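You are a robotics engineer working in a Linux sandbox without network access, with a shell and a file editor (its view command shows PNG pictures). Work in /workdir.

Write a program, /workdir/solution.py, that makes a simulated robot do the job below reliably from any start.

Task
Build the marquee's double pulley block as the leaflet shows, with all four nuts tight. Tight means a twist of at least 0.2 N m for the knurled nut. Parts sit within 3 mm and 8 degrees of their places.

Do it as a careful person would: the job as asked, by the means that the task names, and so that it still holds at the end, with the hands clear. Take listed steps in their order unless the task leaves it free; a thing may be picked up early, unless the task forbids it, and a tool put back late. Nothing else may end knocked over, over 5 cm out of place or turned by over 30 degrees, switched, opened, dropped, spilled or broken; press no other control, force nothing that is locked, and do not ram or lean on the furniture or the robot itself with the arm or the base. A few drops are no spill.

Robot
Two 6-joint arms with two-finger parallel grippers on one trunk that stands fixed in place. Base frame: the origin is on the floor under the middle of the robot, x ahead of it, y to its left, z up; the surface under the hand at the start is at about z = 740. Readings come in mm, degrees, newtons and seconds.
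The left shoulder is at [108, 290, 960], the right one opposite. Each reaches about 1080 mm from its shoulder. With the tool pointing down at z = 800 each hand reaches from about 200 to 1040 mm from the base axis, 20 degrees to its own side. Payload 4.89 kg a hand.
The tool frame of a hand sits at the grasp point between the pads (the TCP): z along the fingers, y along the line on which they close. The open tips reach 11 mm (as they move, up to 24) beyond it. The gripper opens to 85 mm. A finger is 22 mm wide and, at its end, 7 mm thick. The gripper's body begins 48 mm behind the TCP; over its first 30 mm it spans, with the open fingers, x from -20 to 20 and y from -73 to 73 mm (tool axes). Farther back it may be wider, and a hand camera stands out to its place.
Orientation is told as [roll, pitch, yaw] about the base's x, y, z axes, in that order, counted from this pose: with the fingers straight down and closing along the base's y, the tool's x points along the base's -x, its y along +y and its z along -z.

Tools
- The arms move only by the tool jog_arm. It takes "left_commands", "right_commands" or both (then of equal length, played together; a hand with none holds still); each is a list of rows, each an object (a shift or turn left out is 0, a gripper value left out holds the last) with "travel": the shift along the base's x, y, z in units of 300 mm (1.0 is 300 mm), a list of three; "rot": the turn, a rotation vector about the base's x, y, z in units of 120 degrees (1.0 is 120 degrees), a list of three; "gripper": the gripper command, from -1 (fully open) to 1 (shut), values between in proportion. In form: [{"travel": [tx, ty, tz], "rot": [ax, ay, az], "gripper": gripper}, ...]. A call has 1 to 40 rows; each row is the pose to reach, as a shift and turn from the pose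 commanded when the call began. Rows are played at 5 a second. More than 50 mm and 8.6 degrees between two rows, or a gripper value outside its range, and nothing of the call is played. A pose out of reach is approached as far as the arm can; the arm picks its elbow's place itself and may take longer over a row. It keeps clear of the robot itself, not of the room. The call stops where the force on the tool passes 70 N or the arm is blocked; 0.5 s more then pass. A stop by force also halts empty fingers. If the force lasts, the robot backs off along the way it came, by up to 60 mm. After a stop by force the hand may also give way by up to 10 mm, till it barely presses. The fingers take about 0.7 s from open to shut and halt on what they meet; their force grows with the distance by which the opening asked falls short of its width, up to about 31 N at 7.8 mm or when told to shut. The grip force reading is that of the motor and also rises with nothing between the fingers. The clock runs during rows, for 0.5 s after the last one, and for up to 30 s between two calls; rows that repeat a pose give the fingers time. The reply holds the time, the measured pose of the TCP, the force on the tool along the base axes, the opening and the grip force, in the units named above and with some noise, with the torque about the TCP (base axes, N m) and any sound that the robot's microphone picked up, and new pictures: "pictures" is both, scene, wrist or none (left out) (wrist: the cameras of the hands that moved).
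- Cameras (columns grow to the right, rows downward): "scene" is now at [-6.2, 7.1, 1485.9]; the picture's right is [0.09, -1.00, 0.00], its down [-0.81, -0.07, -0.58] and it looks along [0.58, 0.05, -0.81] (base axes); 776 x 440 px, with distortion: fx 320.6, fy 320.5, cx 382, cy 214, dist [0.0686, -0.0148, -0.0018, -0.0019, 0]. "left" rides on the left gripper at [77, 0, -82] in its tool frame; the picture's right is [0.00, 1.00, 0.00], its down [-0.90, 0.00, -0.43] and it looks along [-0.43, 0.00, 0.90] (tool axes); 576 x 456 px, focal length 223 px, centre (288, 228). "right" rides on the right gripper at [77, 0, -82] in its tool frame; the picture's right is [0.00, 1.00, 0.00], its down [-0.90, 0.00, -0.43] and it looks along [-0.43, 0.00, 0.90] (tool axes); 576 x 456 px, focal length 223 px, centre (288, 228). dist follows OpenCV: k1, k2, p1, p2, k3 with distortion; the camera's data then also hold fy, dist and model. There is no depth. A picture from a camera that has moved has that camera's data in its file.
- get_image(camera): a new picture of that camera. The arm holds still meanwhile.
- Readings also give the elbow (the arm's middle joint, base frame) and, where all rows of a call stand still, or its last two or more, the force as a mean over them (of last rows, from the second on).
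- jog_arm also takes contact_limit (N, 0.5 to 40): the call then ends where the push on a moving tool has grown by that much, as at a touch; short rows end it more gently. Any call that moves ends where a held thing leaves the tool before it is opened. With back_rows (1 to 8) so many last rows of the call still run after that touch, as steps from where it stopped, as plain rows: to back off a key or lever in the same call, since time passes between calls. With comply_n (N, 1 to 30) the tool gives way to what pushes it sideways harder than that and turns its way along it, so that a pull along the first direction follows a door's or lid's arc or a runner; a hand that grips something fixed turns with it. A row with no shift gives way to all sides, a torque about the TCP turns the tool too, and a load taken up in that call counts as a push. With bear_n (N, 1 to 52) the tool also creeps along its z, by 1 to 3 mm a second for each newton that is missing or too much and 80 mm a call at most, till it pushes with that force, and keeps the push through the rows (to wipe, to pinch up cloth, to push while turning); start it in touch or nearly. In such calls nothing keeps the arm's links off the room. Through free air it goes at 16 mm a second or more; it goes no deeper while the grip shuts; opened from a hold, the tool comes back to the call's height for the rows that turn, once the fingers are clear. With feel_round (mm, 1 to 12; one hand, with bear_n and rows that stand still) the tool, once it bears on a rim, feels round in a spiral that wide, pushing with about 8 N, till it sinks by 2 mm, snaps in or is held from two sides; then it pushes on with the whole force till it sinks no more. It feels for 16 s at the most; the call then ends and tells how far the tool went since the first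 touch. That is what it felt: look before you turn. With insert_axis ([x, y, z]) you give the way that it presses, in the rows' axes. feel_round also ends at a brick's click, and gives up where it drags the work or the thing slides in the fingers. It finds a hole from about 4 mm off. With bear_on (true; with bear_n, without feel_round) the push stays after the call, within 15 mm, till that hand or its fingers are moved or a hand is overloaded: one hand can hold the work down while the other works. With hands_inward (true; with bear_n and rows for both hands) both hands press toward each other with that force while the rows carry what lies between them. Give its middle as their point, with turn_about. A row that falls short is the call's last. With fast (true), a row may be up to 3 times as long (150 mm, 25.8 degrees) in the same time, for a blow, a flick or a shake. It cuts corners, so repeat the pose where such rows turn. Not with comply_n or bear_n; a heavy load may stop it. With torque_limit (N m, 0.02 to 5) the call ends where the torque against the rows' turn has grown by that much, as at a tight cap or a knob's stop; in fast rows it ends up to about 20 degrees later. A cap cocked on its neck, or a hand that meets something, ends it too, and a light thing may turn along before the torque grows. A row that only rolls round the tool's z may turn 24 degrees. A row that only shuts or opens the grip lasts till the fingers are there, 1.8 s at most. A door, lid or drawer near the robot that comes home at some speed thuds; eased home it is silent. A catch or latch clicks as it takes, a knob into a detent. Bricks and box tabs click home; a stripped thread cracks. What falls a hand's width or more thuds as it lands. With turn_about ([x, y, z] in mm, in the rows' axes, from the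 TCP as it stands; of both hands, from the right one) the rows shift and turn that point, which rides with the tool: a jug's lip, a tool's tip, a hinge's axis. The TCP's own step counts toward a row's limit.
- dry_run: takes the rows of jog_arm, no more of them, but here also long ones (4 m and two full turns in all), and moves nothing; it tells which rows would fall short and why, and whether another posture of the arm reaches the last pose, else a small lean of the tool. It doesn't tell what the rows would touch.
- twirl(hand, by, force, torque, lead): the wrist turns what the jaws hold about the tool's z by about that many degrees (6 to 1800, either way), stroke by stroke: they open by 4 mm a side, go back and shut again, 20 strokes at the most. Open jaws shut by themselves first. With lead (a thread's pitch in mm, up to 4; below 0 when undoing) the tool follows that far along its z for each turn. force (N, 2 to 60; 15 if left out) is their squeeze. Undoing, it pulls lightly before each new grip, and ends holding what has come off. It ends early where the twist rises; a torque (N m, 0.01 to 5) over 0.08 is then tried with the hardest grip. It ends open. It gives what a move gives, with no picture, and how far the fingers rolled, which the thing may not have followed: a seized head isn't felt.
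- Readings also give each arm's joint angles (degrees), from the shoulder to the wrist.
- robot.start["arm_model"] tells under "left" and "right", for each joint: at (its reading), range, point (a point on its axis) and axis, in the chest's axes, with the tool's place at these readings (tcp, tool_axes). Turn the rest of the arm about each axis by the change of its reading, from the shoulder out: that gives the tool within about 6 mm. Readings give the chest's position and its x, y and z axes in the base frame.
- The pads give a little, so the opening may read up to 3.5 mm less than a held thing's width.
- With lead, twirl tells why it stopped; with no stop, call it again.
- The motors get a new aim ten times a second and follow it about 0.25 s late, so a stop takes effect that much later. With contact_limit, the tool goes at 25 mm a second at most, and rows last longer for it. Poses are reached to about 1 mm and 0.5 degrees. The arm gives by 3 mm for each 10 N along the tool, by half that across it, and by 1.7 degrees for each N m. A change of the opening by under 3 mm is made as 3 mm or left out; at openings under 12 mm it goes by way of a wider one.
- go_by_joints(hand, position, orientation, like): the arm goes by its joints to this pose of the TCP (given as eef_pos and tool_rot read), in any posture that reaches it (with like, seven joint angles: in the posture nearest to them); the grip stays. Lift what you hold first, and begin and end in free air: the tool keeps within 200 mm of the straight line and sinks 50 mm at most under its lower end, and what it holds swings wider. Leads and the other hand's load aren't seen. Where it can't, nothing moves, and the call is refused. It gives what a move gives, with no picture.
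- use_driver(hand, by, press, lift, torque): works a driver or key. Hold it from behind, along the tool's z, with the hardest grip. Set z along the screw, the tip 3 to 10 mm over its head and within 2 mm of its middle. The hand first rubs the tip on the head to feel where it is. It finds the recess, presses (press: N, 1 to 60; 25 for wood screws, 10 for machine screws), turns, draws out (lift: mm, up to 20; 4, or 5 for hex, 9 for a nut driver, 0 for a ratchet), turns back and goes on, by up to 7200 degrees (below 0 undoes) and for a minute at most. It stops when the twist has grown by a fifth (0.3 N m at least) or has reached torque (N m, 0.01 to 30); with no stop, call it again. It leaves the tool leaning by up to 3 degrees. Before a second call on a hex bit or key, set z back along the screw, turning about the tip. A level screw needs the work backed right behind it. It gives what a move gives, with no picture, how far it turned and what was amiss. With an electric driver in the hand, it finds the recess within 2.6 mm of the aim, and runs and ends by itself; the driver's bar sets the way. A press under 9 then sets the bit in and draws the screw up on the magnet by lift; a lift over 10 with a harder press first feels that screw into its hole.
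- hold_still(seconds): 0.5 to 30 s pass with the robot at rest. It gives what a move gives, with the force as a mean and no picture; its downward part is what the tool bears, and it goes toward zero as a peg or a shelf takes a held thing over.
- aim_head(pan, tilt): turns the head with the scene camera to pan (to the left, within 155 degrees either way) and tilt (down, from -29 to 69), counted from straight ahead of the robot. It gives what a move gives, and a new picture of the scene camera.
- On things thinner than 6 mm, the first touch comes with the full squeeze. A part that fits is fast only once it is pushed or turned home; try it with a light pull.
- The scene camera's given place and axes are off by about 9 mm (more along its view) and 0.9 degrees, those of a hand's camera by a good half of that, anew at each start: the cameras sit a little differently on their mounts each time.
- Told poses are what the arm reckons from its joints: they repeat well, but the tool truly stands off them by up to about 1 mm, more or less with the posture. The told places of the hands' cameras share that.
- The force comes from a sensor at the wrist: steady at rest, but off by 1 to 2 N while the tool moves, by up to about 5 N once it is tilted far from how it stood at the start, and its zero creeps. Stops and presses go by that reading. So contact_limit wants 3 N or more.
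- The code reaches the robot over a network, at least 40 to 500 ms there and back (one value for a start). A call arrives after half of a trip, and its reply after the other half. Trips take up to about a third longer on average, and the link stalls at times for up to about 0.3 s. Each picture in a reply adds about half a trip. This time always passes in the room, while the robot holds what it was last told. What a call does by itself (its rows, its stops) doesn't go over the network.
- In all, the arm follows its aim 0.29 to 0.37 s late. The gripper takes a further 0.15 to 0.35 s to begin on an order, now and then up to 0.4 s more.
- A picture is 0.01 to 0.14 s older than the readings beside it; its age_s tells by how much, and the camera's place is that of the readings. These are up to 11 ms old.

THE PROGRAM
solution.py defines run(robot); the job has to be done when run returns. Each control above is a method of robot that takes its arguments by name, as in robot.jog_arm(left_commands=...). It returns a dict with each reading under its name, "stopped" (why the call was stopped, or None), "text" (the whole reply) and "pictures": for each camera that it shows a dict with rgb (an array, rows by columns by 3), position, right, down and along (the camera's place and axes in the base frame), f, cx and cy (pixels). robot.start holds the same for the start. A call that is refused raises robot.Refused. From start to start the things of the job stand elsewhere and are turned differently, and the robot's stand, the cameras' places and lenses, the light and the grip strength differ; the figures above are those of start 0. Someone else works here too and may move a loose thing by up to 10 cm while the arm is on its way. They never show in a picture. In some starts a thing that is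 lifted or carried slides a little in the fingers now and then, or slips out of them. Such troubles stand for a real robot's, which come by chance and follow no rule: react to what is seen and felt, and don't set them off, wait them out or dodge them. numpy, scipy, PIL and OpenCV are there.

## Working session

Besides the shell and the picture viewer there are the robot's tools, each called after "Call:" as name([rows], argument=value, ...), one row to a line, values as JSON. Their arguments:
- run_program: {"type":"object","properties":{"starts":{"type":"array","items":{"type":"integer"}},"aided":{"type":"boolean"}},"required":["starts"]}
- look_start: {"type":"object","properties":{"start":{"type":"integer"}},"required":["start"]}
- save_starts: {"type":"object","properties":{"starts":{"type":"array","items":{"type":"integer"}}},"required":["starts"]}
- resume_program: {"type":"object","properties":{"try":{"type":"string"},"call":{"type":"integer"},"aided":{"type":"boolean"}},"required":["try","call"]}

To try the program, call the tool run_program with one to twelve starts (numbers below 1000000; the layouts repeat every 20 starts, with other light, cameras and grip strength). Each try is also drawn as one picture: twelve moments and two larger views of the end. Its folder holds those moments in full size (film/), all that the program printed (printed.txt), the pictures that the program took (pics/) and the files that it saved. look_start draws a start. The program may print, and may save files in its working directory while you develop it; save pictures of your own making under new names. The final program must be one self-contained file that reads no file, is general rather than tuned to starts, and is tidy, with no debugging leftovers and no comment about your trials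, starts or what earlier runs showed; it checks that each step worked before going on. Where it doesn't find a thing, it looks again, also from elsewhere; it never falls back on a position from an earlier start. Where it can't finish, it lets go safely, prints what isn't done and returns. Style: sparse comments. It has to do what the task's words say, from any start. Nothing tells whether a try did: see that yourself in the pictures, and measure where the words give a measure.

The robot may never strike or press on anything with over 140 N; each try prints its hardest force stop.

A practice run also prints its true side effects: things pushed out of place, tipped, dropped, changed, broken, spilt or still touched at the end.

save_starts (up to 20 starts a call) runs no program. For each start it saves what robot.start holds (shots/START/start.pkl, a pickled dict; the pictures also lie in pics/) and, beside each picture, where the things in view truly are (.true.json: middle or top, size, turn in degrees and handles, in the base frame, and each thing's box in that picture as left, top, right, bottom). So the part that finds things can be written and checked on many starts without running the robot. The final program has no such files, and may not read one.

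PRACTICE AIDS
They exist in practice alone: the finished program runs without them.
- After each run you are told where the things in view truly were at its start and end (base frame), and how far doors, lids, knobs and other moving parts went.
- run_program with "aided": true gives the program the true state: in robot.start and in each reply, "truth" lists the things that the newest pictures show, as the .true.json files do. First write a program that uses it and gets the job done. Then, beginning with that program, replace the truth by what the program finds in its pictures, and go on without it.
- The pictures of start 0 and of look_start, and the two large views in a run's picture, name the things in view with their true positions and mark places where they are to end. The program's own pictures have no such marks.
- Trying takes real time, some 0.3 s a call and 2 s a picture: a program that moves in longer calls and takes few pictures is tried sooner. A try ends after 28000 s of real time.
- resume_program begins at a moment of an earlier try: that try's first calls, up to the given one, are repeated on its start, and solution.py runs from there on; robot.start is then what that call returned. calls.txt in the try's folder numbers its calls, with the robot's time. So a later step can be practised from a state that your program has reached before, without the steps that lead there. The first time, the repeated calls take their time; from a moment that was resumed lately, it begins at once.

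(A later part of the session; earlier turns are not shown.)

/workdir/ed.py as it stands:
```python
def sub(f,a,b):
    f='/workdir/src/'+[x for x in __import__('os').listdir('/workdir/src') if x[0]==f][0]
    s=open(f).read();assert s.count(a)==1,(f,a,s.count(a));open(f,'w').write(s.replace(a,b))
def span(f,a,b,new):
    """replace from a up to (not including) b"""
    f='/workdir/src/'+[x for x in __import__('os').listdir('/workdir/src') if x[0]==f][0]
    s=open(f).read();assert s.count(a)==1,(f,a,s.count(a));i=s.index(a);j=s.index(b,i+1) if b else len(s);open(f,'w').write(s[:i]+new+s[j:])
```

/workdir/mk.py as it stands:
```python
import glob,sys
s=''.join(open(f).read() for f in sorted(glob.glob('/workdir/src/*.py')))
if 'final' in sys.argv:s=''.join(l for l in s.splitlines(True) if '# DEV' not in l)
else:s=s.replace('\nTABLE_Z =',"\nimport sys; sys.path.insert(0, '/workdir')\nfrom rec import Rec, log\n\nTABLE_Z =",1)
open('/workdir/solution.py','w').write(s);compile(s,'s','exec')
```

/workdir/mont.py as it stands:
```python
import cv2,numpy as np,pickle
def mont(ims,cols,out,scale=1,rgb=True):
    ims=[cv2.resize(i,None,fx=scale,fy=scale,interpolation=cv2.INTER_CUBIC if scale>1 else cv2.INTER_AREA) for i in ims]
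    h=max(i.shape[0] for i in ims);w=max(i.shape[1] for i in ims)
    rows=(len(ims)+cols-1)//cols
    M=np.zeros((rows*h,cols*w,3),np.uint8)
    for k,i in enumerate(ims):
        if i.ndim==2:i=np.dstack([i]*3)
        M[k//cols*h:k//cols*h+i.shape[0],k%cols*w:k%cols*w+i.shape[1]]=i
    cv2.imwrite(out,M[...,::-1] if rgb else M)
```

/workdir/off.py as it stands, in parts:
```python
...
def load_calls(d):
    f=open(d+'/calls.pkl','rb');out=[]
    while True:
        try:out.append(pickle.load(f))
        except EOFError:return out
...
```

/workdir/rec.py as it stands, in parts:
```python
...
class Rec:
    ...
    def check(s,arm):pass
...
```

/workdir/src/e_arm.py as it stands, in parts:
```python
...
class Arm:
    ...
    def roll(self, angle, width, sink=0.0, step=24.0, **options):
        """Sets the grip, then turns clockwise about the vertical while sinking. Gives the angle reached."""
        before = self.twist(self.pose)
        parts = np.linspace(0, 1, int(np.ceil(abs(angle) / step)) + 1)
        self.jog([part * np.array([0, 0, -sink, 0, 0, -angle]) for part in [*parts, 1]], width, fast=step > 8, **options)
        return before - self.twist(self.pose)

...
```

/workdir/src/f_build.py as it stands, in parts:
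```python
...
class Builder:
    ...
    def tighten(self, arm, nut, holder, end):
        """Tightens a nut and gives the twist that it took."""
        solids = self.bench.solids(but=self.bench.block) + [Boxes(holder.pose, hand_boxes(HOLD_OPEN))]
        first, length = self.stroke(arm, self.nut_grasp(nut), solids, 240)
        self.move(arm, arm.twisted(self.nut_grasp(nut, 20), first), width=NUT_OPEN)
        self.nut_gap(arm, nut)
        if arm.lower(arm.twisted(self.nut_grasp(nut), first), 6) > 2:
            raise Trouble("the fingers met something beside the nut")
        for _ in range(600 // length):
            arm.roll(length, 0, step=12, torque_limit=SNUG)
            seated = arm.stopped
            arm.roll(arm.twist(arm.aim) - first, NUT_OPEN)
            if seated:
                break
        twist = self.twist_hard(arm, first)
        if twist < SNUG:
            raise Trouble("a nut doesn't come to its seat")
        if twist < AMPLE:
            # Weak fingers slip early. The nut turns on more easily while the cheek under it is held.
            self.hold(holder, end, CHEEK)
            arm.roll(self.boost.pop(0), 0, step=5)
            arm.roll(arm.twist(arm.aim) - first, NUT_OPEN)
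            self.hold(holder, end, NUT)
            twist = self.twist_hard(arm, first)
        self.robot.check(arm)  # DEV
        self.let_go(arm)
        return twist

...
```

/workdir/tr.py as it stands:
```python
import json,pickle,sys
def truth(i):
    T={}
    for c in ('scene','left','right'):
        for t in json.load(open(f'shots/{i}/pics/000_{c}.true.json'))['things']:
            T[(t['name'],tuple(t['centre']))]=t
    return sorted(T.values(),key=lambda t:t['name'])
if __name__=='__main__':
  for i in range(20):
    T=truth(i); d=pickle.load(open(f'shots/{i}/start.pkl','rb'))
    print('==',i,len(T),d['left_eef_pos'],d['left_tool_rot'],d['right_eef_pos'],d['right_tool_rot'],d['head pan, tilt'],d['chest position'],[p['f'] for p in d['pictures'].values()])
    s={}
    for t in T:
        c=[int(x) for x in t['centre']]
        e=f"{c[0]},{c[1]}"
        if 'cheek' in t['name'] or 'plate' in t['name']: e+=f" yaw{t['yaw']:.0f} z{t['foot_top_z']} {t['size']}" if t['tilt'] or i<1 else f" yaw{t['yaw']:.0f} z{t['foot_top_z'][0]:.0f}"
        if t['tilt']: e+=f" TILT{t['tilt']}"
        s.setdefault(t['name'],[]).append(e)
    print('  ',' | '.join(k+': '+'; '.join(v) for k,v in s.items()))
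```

```bash
cd /workdir && python - <<'E'
from ed import *
sub('f','arm.roll(self.boost.pop(0), 0, step=5)','arm.roll(15, 0, step=5)')
sub('f','        self.robot.check(arm)  # DEV\n','')
E
echo '{}' > cfg.json; python mk.py; grep -B8 -A6 "TROUBLE the knurled nut doesn't sit" runs/020_start38/log.txt runs/018_start24/log.txt | cut -d/ -f3- | cut -c1-200; python ta.py 018_21 018_22 018_27 018_30 018_37 | cut -c1-120
```

```text
log.txt-  #80 pic right ('bolted ', [520.0, 67.0, 779.0], -84.0)
log.txt-found knurled nut [ 703.85 -182.43  740.18   -0.     -0.      0.  ] 1.0 1.0
log.txt-  #81 165s/195 jog r 7 -0,0.1,-24 {'cont': 6} -> 704.4,-182.6,766.6 0.2,0,10 F -0.21,0.06,0.02 M -0.01,-0.05,0.01 w 36.7 0  
log.txt-  #82 167s/197 jog r 3 0,0,0  -> 704.4,-182.5,766.6 -0.3,0,10 F -0.33,0.05,-0.03 M -0.03,-0.01,0.01 w 25.7 27  
log.txt-  #83 172s/205 jog r 22 -193.6,330.8,101.8  -> 510.3,148.7,868.3 -0.4,-0.1,96.4 F 0.02,0.04,-0.54 M -0.02,0,0.01 w 25.7 27  
log.txt-  #84 174s/206 jog r 3 0,-0.1,-17  -> 510.6,148.5,851.3 -0.3,-0.1,96.4 F -0.46,0.52,-0.56 M -0.1,-0.1,0.02 w 25.7 27  
log.txt-  #85 pic right ('bolted ', [520.0, 67.0, 779.0], -84.0) ('knurled', [511.0, 148.0, 832.0], -56.0)
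log.txt-held [ -0.53   0.04 -26.42   0.3    0.03 -10.  ] + [ 0.75  0.   -0.   -0.    0.    0.  ] q 0.39 0.77
log.txt:TROUBLE the knurled nut doesn't sit in the fingers as it should
log.txt-  #86 175s/208 jog r 3 0,0,0  -> 510.6,148.5,851.4 -0.4,-0.1,96.4 F -0.55,0.54,-0.44 M -0.09,-0.02,0.02 w 25.7 27  
log.txt-  #87 177s/211 jog r 6 0,0,17.2 {'cont': 12} -> 510.7,148.7,868.7 -0.4,-0.1,96.4 F -0.28,0.19,-0.9 M -0.03,-0.03,-0.01 w 25.7 27  
log.txt-  #88 180s/214 jog r 8 49.5,28,-0.2  -> 560.2,176.5,867.7 -0.2,0.2,66.3 F -0.26,0.21,-0.37 M -0.02,-0.02,0.01 w 25.7 27  
log.txt-  #89 pic right ('bolted ', [520.0, 67.0, 779.0], -84.0) ('knurled', [560.0, 176.0, 849.0], -86.0)
log.txt-  #90 182s/218 jog r 6 -0,0,-71.8  -> 560.2,176.9,796.4 -0.2,0.2,66.3 F -0.09,0.67,-0.37 M -0.1,-0.03,0.01 w 25.7 27  
log.txt-  #91 186s/222 jog r 14 -0,-0.1,-34 {'cont': 5} -> 560.4,176.7,766.7 -0.2,0.2,66.3 F -1.33,-1.59,6.46 M -0.03,-0.01,0.01 w 25.7 27 stopped in row 14 (right hand): CONTACT 
--
log.txt-  #361 pic right ('bolted ', [589.0, -8.0, 779.0], -87.0) ('knurled', [588.0, 18.0, 810.0], 20.0) ('knurled', [590.0, -38.0, 810.0], 57.0)
log.txt-found knurled nut [ 357.17 -362.81  740.16   -0.     -0.     -0.  ] 0.95 1.0
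log.txt-  #362 745s/1155 jog r 7 -0.1,0.3,-24.2 {'cont': 6} -> 357.2,-362.9,766.6 -0.2,-0.1,-20.1 F -0.45,-0.4,0.03 M 0.08,-0.1,0.01 w 36.4 0  
log.txt-  #363 747s/1157 jog r 3 0,0,0  -> 357.2,-362.9,766.7 -0.2,-0.1,-20.1 F -0.74,-0.43,0.32 M 0.06,-0.11,0.01 w 25.9 44  
log.txt-  #364 752s/1161 jog r 19 234.6,272.2,102  -> 591.5,-90.8,868.2 -0.2,0,-87.9 F -0.62,-0.56,-0.64 M 0.12,-0.1,0.01 w 25.9 43  
log.txt-  #365 753s/1163 jog r 3 0.1,0,-16.9  -> 591.8,-90.7,851.1 -0.2,0,-87.9 F -0.55,-0.88,-0.58 M 0.15,-0.12,0.01 w 25.9 44  
log.txt-  #366 pic right ('bolted ', [589.0, -8.0, 779.0], -87.0) ('knurled', [588.0, 18.0, 810.0], 20.0) ('knurled', [590.0, -38.0, 810.0], 57.0) ('knurled', [592.0, -91.0, 826.0], 23.0)
log.txt-held [ -0.1    0.03 -26.54   0.22   0.06  20.1 ] + [-2.12  0.7  -0.    0.    0.   -0.  ] q 0.35 0.77
log.txt:TROUBLE the knurled nut doesn't sit in the fingers as it should
log.txt-  #367 755s/1165 jog r 3 0,0,0  -> 591.9,-90.7,851.3 -0.2,0,-87.9 F -0.76,-1,-0.24 M 0.15,-0.1,0.01 w 25.9 44  
log.txt-  #368 756s/1167 jog r 6 0,0,17.2 {'cont': 12} -> 591.9,-90.7,868.5 -0.2,0,-87.9 F -0.76,-0.52,-0.77 M 0.05,-0.09,-0.01 w 25.9 44  
log.txt-  #369 759s/1170 jog r 8 48.3,-21.3,-0.1  -> 640.2,-111.8,868.5 -0.1,0,-57.9 F -0.84,-0.39,-0.54 M 0.05,-0.13,0.01 w 25.9 44  
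log.txt-  #370 pic right ('bolted ', [589.0, -8.0, 779.0], -87.0) ('knurled', [588.0, 18.0, 810.0], 20.0) ('knurled', [590.0, -38.0, 810.0], 57.0) ('knurled', [640.0, -113.0, 843.0], 53.0)
log.txt-  #371 762s/1175 jog r 6 -0,-0.1,-72  -> 640.5,-112.7,797 0,0,-57.9 F -0.46,-0.59,-0.83 M 0.08,-0.11,0.02 w 25.9 43  
log.txt-  #372 764s/1177 jog r 14 -0.1,0.2,-34.1 {'cont': 5} -> 639.9,-112.1,773.1 -0.1,0,-57.9 F -0.6,-0.6,0.4 M 0.09,-0.15,0.01 w 25.9 44 stopped in row 11 (right hand): CONTACT 
018_21 0  END 0
018_21 1  #271:2027[10,2] #273:2128[9,2] END 2129
018_21 2  #307:2027[10,2] #309:2103[9,2] END 2104
018_21 3  #379:2029[10,2] #381:2131[9,2] END 2131
018_22 0  #347:2027[10,2] #349:2129[9,2] END 2129
018_22 1  #278:2030[10,2] #280:2105[9,2] END 2105
018_22 2  END 0
018_22 3  #384:2031[10,2] #386:2131[9,2] END 2131
018_27 0  #358:2141[9,2] #360:2516[9,2] END 2517
018_27 1  END 0
018_27 2  #317:2020[10,2] #319:2121[9,2] END 2122
018_27 3  #393:2023[10,2] #395:2124[9,2] END 2124
018_30 0  #359:2029[10,2] #361:2130[9,2] END 2131
018_30 1  #286:2029[10,2] #293:2239[9,2] END 2239
018_30 2  END 0
018_30 3  #396:2030[10,2] #398:2131[9,2] END 2131
018_37 0  END 0
018_37 1  #299:2027[10,2] #301:2128[9,2] END 2128
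018_37 2  #334:2029[10,2] #336:2130[9,2] END 2130
018_37 3  #405:2029[10,2] #407:2130[9,2] END 2130
```

```bash
cd /workdir && cat sv.py; cat off.py; ./lg 018_24 372 380 170; ./lg 018_27 354 366 170
```

```text
# show views: sv.py run n n ... [s=scale] [c=half]
from off import *
o=dict(a.split('=') for a in sys.argv[1:] if '=' in a);ims=[];run=None
for a in sys.argv[1:]:
    if '=' in a:continue
    if '_' in a:run=a;continue
    v=run_views(run,[int(a)])[int(a)];b=v.bench
    T=[] if 'raw' in o else b.loose+[b.block]*bool(b.block)+([v.load] if v.load else [])
    im=crop(v,T,carry(v.tool,(0,0,float(o.get('z',30)))),int(o['c']),int(o.get('s',3))) if 'c' in o else draw(v,T,float(o.get('s',1)),False)
    im=im.copy();cv2.putText(im,f'{run} #{a}',(3,14),0,.5,(255,255,0));ims.append(im)
mont(ims,int(o.get('n',min(len(ims),max(1,1500//ims[0].shape[1])))),'/tmp/a.png')
import glob,pickle,sys
def log(*a):print(*[round(float(x),2) if isinstance(x,float) else x for x in a])
exec(''.join(open(f).read() for f in sorted(glob.glob('/workdir/src/*.py'))))
from tr import truth
from mont import mont
np.set_printoptions(suppress=True,precision=2,linewidth=200)
KINDS={k.name:k for k in RINGS+(BASE,CHEEK,PLATE)}
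class FA:
    def __init__(s,name):s.name=name;s.mount=np.eye(4);s.table=740.;s.held=None
def mkview(arm,r):
    n=arm.name;a=r[n+'_tool_rot'];arm.pose=frame(r[n+'_eef_pos'],a[2],a[1],a[0])@DOWN;arm.width=r[n+'_grip_width']
    v=View(arm,r['pictures'][n]);v.raw=r['pictures'][n]['rgb'];return v
def oldview(arm,f):
    d=pickle.load(open(f,'rb'));arm.pose=frame(d['p']);arm.pose[:3,:3]=d['R'];arm.width=d['w']
    v=View(arm,d['r']['pictures'][arm.name]);v.raw=d['r']['pictures'][arm.name]['rgb'];return v
def true_things(st):
    out=[]
    for t in truth(st%20):
        k=KINDS[t['name']];M=frame((*t['centre'][:2],756 if k is PLATE else 740),t['yaw'])
        if not k.round:M=M@frame((-5 if k is PLATE else -26,0,0))
        out.append(Thing(k,M))
    return out
def draw(v,things,s=2,label=True):
    im=cv2.resize(v.raw,None,fx=s,fy=s,interpolation=cv2.INTER_CUBIC)
    for t in things:
        u=(v.project(carry(t.pose,t.edges(carry(inverse(t.pose),v.pose[:3,3]))[:,:3]))+.5)*s-.5
        for p in u.round().astype(int):
            if 0<=p[0]<im.shape[1] and 0<=p[1]<im.shape[0]:im[p[1],p[0]]=(0,255,255)
        if label:cv2.putText(im,f'{t.kind.name[:6]} {t.score:.2f}',tuple(int(a) for a in np.clip(u[0],-999,9999)),0,.4,(255,255,0))
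    return im
import json,os
def load_calls(d):
    f=open(d+'/calls.pkl','rb');out=[]
    while True:
        try:out.append(pickle.load(f))
        except EOFError:return out
def mkbench(st):
    b=Bench();T=lambda t:(Ring if KINDS[t[0]].round and tilt_of(t[1])>2 else Thing)(KINDS[t[0]],t[1])
    b.loose=[T(t) for t in st['loose']]
    if st['block']:b.block=Block(st['block'][0]);b.block.parts=[T(t) for t in st['block'][1]]
    if st['rack'] is not None:b.rack=Boxes(st['rack'],REST)
    if st['leaflet']:b.leaflet=Leaflet(*st['leaflet'])
    b.floor.bare=np.unpackbits(st['bare'])[:b.floor.bare.size].reshape(b.floor.bare.shape)>0
    return b
def run_views(d,only=None):return dict(iter_views(d,only))
def iter_views(d,only=None):
    """views of a try by call number"""
    if not os.path.isdir(d):d=glob.glob('/workdir/runs/'+d.replace('_','_start'))[0]
    files=[f for f in sorted(glob.glob(d+'/pics/*.png'),key=lambda f:int(os.path.basename(f).split('_')[0])) if not os.path.basename(f).startswith('000')]
    V={};last=None
    calls=load_calls(d)
    files=files[len(files)-sum(c[1]=='get_image' for c in calls):]
    for n,name,kw,r in calls:
        if name=='get_image':
            f=files.pop(0)
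            if kw['camera']=='scene' or last is None or only and n not in only:continue
            p=json.load(open(f[:-3]+'json'));p['rgb']=cv2.imread(f)[...,::-1].copy()
            a=FA(kw['camera']);st=r['state'];a.mount,a.table,h=st['arms'][a.name];a.held=h and Thing(KINDS[h[0]],h[1])
            v=mkview(a,dict(last,pictures={kw['camera']:p}));v.bench=mkbench(st);yield n,v
        elif 'left_eef_pos' in r:last=r
def crop(v,things,at,half=70,s=4):
    im=draw(v,things,s,False);u=((v.project(np.array(at,float))+.5)*s).astype(int);h=half*s
    im=np.pad(im,((h,h),(h,h),(0,0)));u=np.clip(u,0,[576*s,456*s]);return im[u[1]:u[1]+2*h,u[0]:u[0]+2*h]
 #372 764s/1177 r 14 -0.1,0.2,-34.1 -> 639.9,-112.1,773.1 -0.1,0,-57.9 F -0.6,-0.6,0.4 M 0.09,-0.15,0.01 w 25.9 44 STOP 11 : CONTACT 
 #373 765s/1179 r 6 0,-0,-10.6 -> 639.9,-112.1,773.1 -0.1,0,-57.9 F -0.4,-0.7,0.4 M 0.11,-0.13,0.01 w 25.9 44 STOP 3 : CONTACT 
 #374 767s/1181 r 3 0,0,0 -> 639.9,-112.1,773.1 0,0,-57.9 F -0.85,-0.72,0.01 M 0.11,-0.14,0.01 w 34.7 0 
 #375 769s/1182 r 6 0,0,96.9 -> 639.9,-112.2,870.1 0,0,-57.9 F -1.01,-0.74,-0.21 M 0.11,-0.07,-0.01 w 34.7 0 
===== knurled nut [109. 0. 61.4]
 #376 772s/1185 r 12 -48.3,21.5,-0 -> 591.6,-91,870.2 -0.2,-0.1,19.4 F -0.53,-0.59,-0.45 M 0.07,-0.05,0.01 w 85.1 0 
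 #377 pic right
block [587.63 18.92 741.1 ] -87.38 q 0.87 0.94
GAP [ 0. 0. -1.22 -0. 0. 0. ] 0.33 0.35 1.0
GAP [-0.01 0.01 12.04 -0. 0. 0. ] 0.22 0.22 1.0
 #378 775s/1188 r 9 0,0.1,-0 -> 591.8,-91,870 -0.2,-0.1,-30.4 F -0.4,-0.72,-0.49 M 0.14,-0.08,0 w 85.1 0 
 #379 pic right
block [587.88 18.69 740.8 ] -87.41 q 0.82 0.88
GAP [-0. 0. -1.56 -0. -0. -0. ] 0.35 0.27 1.0
GAP [-0.01 0.01 16.78 -0. -0. 0. ] 0.28 0.25 1.0
 #380 779s/1192 r 16 -0,0.1,0 -> 591.6,-89.9,870 -0.2,-0.1,69.7 F -0.64,-0.79,-0.67 M 0.13,-0.07,0.01 w 85.1 0 
 #354 739s/1094 r 3 0,0,0 -> 499.2,129.7,829.7 -0.1,-0.1,65.9 F 0.18,-0.3,-0.62 M 0.03,0,0.01 w 35.1 0 
 #355 pic right
block [547.88 103.81 740.16] -28.42 q 0.77 0.86
GAP [ 0. 0. 1.66 -0. -0. 0. ] 0.67 0.65 1.0
stroke ((39.9), (150)) 29
 #356 742s/1097 r 8 0,0,-0 -> 499.1,129.9,829.3 0,0.1,-169.4 F 0.2,-0.2,-0.1 M 0.01,0.04,0.02 w 35.1 0 
 #357 743s/1098 r 3 0.2,0.1,1 -> 499.1,129.9,830.2 0,0.1,-169.5 F -0.27,-0.38,-0.5 M 0.04,-0.06,0.03 w 35.1 0 
 #358 748s/1123 r 15 0,0,-1 -> 499.2,129.8,829.5 -0.1,0.1,-99.5 F 0.1,-0.2,-0.5 M -0.01,0.06,0 w 25.5 8 
 #359 752s/1129 r 15 0,0,-0 -> 499.6,129.9,829 -0.2,0,-169.4 F 0.2,-0.5,0.2 M 0.05,0.03,0.03 w 35.1 0 
 #360 758s/1159 r 14 0,0,-1 -> 499.3,130.3,828.6 0,-0.1,-85 F 0.6,-0.8,0.6 M 0.16,0.09,0.03 w 26.1 8 
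 #361 760s/1164 r 3 0,0,0 -> 499.3,130.3,828.6 0,-0.1,-85 F 0.7,-0.81,0.39 M 0.16,0.12,0.01 w 35.7 0 
 #362 pic right
block [547.47 103.79 740.66] -28.95 q 0.64 0.54
GAP [-0. 0. -0.22 -0. -0. -0. ] 0.92 0.95 1.0
 #363 762s/1166 r 4 0,0,41.5 -> 499.1,130.2,870 0,-0.1,-85 F 0.57,-0.61,-0.37 M 0.1,0.12,0.01 w 35.7 0 
 #364 pic right
block [547.43 103.96 740.35] -28.75 q 0.82 0.82
GAP [-0. 0. -0.06 -0. -0. 0. ] 0.92 0.93 1.0
===== knurled nut [109. 0. 61.4]
plans [(5.6, 'right', ([352.76, 48.81, 739.87]))]
 #365 767s/1171 r 20 -146.5,-81.3,0 -> 352.8,49,869.8 -0.2,0.2,39.8 F 0.13,-0.52,-0.46 M 0.05,0.05,0.01 w 56.4 0 
 #366 pic right
found knurled nut [352.45 47.74 739.87 0. -0. 0. ] 0.98 1.0
```

```bash
cd /workdir && cat src/b_view.py; grep -h -B3 "^held" runs/018_*/log.txt runs/020_*/log.txt | grep "^held" | awk '{print $(NF-1)}' | sort -n | head -12 | tr '\n' ' '
```

```text
# ---------------------------------------------------------------- pictures

class View:
    """A picture of a hand camera. Its pose follows the arm's present camera mount."""

    def __init__(self, arm, picture):
        self.arm, self.tool, self.width = arm, arm.pose.copy(), arm.width
        self.load = arm.held and arm.held.at(arm.pose @ arm.held.pose)
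        self.told = frame(carry(self.tool, CAMERA_AT))
        axes = np.array([picture["right"], picture["down"], picture["along"]]).T
        self.told[:3, :3] = Rotation.from_matrix(axes).as_matrix()
        self.f = picture["f"]
        self.centre = np.array([picture["cx"], picture["cy"]]) - 0.5
        self.rgb = cv2.GaussianBlur(np.asarray(picture["rgb"], np.float32), (0, 0), 0.7)
        self.colour = self.rgb @ OPPONENT.T
        self.clear = self._beside_hand()
        r, g, b = self.rgb[self.clear > 0].T
        green = (g > 1.08 * r) & (g > 1.08 * b)
        self.table = np.percentile(np.c_[r, g, b][green], 60, axis=0) if green.sum() > 500 else np.array([85, 120, 85.])

    @property
    def pose(self):
        return self.told @ self.arm.mount

    def project(self, points):
        p = carry(inverse(self.pose), points)
        return p[..., :2] / np.maximum(p[..., 2:], 1.0) * self.f + self.centre

    def _beside_hand(self):
        clear = np.zeros(self.rgb.shape[:2], np.uint8)
        clear[1:-1, 1:-1] = 1
        y, tip = self.width / 2, tip_reach(self.width)
        pad = [(11, y, tip), (11, y + 8, tip), (11, y, tip - 40), (8, y + 14, tip - 20), (8, y + 14, tip - 40)]
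        link = [(14, y + 2, tip - 38), (14, y + 28, tip - 46), (20, 8, -64), (14, 73, -55), (20, y + 2, tip - 46)]
        body = [(10, 0, -48), (10, 73, -48), (40, 0, -80), (40, 73, -80)]
        for corners in (pad, link, body):
            for side in (1, -1):
                points = np.vstack([np.array(corners) * (sx, side, 1) for sx in (1, -1)])
                outline = cv2.convexHull(self.project(carry(self.tool, points)).round().astype(np.int32))
                cv2.fillConvexPoly(clear, outline, 0)
        return cv2.erode(clear, np.ones((5, 5), np.uint8))

    @staticmethod
    def read(image, pixels, how=cv2.INTER_LINEAR):
        grid = np.clip(pixels, -9, 9999).astype(np.float32)
        if grid.ndim == 2:
            return cv2.remap(image, grid[None], None, how)[0]
        return cv2.remap(image, grid, None, how)

    def shows(self, points):
        return self.read(self.clear, self.project(points), cv2.INTER_NEAREST) > 0

    def tint(self, points):
        """Brightness, redness and blueness at these points, as logarithms over the table's."""
        r, g, b = np.moveaxis(np.log((self.read(self.rgb, self.project(points)) + 4) / (self.table + 4)), -1, 0)
        return np.stack([g, r - g, b - g], -1)

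    def edge_field(self, grid):
        plan = self.read(self.colour, self.project(grid))
        return edge_ways(plan) * ndimage.minimum_filter(self.shows(grid), 3)

    @cached_property
    def ways(self):
        return np.pad(edge_ways(self.colour) * self.clear, 60).astype(np.complex64)

    def likeness(self, thing, within=0):
        """How well a thing's edges match the picture, for each shift of up to so many rows and columns."""
        rows = thing.edges(carry(inverse(thing.pose), self.pose[:3, 3]))
        pixels = self.project(carry(thing.pose, rows[:, :3]))
        along = (self.project(carry(thing.pose, rows[:, :3] + 0.1 * rows[:, 3:])) - pixels) @ (1j, 1) + 1e-9
        windows = np.lib.stride_tricks.sliding_window_view(self.ways, (2 * within + 1,) * 2)
        i, j = np.clip(pixels[:, ::-1].round() + 60 - within, 0, np.array(windows.shape[:2]) - 1).astype(int).T
        return np.tensordot(-(along.conj() / along).astype(np.complex64), windows[i, j], 1).real / len(rows)


def edge_ways(image):
    """Edge directions, as doubled angles of a length up to 1."""
    gx = cv2.Sobel(image, -1, 0, 1, scale=0.125)
    gy = cv2.Sobel(image, -1, 1, 0, scale=0.125)
    floor = 1.0 + 0.025 * cv2.blur(image[..., 0], (5, 5))
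    return ((gx + 1j * gy) ** 2).sum(-1) / ((gx * gx + gy * gy).sum(-1) + floor ** 2)


def level_grid(centre, half, z, cell):
    steps = np.arange(-int(half / cell), int(half / cell) + 1) * cell
    x, y = np.meshgrid(centre[0] + steps, centre[1] + steps, indexing="ij")
    return np.stack([x, y, z + 0 * x], -1)


def match(view, kind, centre, reach, foot, yaws=None, most=6):
    """The best matches of a level part's edges within reach of a point, its foot at that height."""
    cell = 0.8 if kind.radius < 15 else 1.2 if kind.round else 3.0
    border = int(kind.span / cell) + 2
    grid = level_grid(centre, reach + border * cell, foot + kind.height, cell)
    size = (fft.next_fast_len(len(grid)),) * 2
    spectrum = fft.fft2(view.edge_field(grid).astype(np.complex64), size)
    if yaws is None:
        yaws = [0.0] if kind.round else np.arange(0.0, 360.0, 4.0)
    scores = []
    for yaw in yaws:
        spots = (carry(frame(yaw=yaw), kind.rims[:, :3])[:, :2] / cell).round().astype(int)
        ways = -((kind.rims[:, 3] + 1j * kind.rims[:, 4]) * np.exp(1j * np.radians(yaw))) ** 2
        template = np.zeros(size, np.complex64)
        np.add.at(template, tuple(spots.T), ways / len(ways))
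        score = fft.ifft2(spectrum * fft.fft2(template).conj()).real
        scores.append(score[border:len(grid) - border, border:len(grid) - border])
    best, turn = np.max(scores, 0), np.argmax(scores, 0)
    peaks = np.argwhere((best == ndimage.maximum_filter(best, int(2 * kind.radius / cell))) & (best > 0.2))
    peaks = sorted(map(tuple, peaks), key=lambda p: -best[p])[:most]
    return [Thing(kind, frame((*grid[i + border, j + border, :2], foot), yaws[turn[i, j]]), best[i, j])
            for i, j in peaks]


class Trace:
    """The edges of a thing as measured in one view, sought within some pixels of where they should be."""

    def __init__(self, view, thing, within, others=()):
        self.view, self.thing, self.within = view, thing, within
        eye = view.pose[:3, 3]
        rows = thing.edges(carry(inverse(thing.pose), eye))
        points, tangents = carry(thing.pose, rows[:, :3]), rows[:, 3:] @ thing.pose[:3, :3].T
        shown = view.shows(points)
        if view.load and thing.kind is not view.load.kind:
            others = [*others, view.load]
        for other in others:
            shown &= other.distance(rays(points, eye)).min(1) > -0.3
        self.share = shown.mean()
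        if not shown.any():
            shown[0] = True
        points, tangents = points[shown], tangents[shown]
        pixels = view.project(points)
        along = view.project(points + 0.1 * tangents) - pixels
        along /= np.linalg.norm(along, axis=1, keepdims=True) + 1e-9
        self.normals = np.c_[-along[:, 1], along[:, 0]]
        steps = np.arange(-within - 1, within + 1.01, 0.5)
        line = pixels[:, None] + steps[:, None] * self.normals[:, None]
        profile = sum(view.read(view.colour, line + k * along[:, None], cv2.INTER_CUBIC) for k in (-0.7, 0, 0.7)) / 3
        slope = np.linalg.norm(profile[:, 2:] - profile[:, :-2], axis=2)
        steps, middle = steps[2:-2], slope[:, 1:-1]
        peaks = middle * ((middle >= slope[:, :-2]) & (middle > slope[:, 2:]))
        i, k = np.arange(len(points)), (np.sqrt(peaks) * np.exp(-0.6 * (steps / within) ** 2)).argmax(1)
        a, b, c = slope[i, k], slope[i, k + 1], slope[i, k + 2]
        offset = steps[k] + np.clip(0.25 * (a - c) / np.minimum(a - 2 * b + c, -1e-6), -0.5, 0.5)
        floor = 1.0 + 0.02 * abs(profile[..., 0]).mean(1)
        self.weights = np.clip(peaks[i, k] / floor / 2 - 0.5, 0, 1) * (self.share > 0)
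        self.found = pixels + offset[:, None] * self.normals
        self.points = carry(inverse(thing.pose), points)

    def misses(self):
        return ((self.found - self.view.project(carry(self.thing.pose, self.points))) * self.normals).sum(1)

    def quality(self):
        return np.mean((abs(self.misses()) < 0.9) & (self.weights > 0.1))

    def slopes(self):
        """How the edges shift in the picture with a nudge of the thing, and with one of the camera."""
        to_camera = inverse(self.view.pose) @ self.thing.pose
        p = carry(to_camera, self.points)
        depth = np.maximum(p[:, 2:], 1.0)
        g = np.c_[self.normals, -(self.normals * p[:, :2] / depth).sum(1)] * self.view.f / depth
        h = g @ to_camera[:3, :3]
        return np.c_[h, np.radians(np.cross(self.points, h))], -np.c_[g, np.radians(np.cross(p, g))]

    def trust(self, misses):
        return self.weights / (1 + (4 * misses / self.within) ** 2) / (0.4 * self.within) ** 2


LYING = (30, 30, 0.5, 0.05, 0.05, 20)
STANDING = (30, 30, 0.05, 0.01, 0.01, 0.01)
LOOSE = (30, 30, 20, 15, 15, 20)
WIDE = (7, 5, 4, 3, 2, 1.5, 1.5)
NARROW = (2, 1.5, 1.5)


def refine(thing, views, freedom, others=(), ranges=(4, 3, 2, 1.5, 1.5)):
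    """A copy of the thing fitted to the edges; freedom is the spread allowed along and about its axes."""
    fitted = thing.at(thing.pose)
    stiffness = 1 / np.square(np.array(freedom, float))
    for within in ranges:
        traces = [Trace(view, fitted, within, others) for view in views]
        for _ in range(2):
            lhs, rhs = np.diag(stiffness), -stiffness * as_step(inverse(thing.pose) @ fitted.pose)
            for trace in traces:
                misses, slopes = trace.misses(), trace.slopes()[0]
                weighted = slopes.T * trace.trust(misses)
                lhs, rhs = lhs + weighted @ slopes, rhs + weighted @ misses
            fitted.pose = fitted.pose @ nudge(np.linalg.solve(lhs, rhs))
    fitted.share = max(trace.share for trace in traces)
    fitted.score = np.average([t.quality() for t in traces], weights=[t.share + 1e-6 for t in traces])
    return fitted


0.35 0.39 0.49 0.49 0.53 0.53 0.56 0.59 0.59 0.62 0.62 0.64 
```

```bash
cd /workdir && python sv.py 020_38 85 018_24 366 018_27 355 018_27 362 c=45 s=4 z=22 n=4; python - <<'E'
from off import *
for run,ns in(('018_start24',(363,364,365,366,370,373)),('020_start38',(82,83,84,85,89,91))):
  for n,name,kw,r in load_calls('runs/'+run):
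    if n in ns:print(run,n,r.get('right_eef_pos'),[(t['centre'],t['tilt']) for t in r.get('truth',[]) if t['name'][:4] in('knur',) and t['centre'][2]>812])
E
```

```text
018_start24 363 [357.2, -362.9, 766.7] []
018_start24 364 [591.5, -90.8, 868.2] [([591.0, -92.0, 843.0], 1)]
018_start24 365 [591.8, -90.7, 851.1] [([592.0, -91.0, 826.0], 1)]
018_start24 366 None [([592.0, -91.0, 826.0], 1)]
018_start24 370 None [([640.0, -113.0, 843.0], 1)]
018_start24 373 [639.9, -112.1, 773.1] []
020_start38 82 [704.4, -182.5, 766.6] []
020_start38 83 [510.3, 148.7, 868.3] [([510.0, 148.0, 849.0], 0)]
020_start38 84 [510.6, 148.5, 851.3] [([511.0, 148.0, 832.0], 0)]
020_start38 85 None [([511.0, 148.0, 832.0], 0)]
020_start38 89 None [([560.0, 176.0, 849.0], 0)]
020_start38 91 [560.4, 176.7, 766.7] []
```

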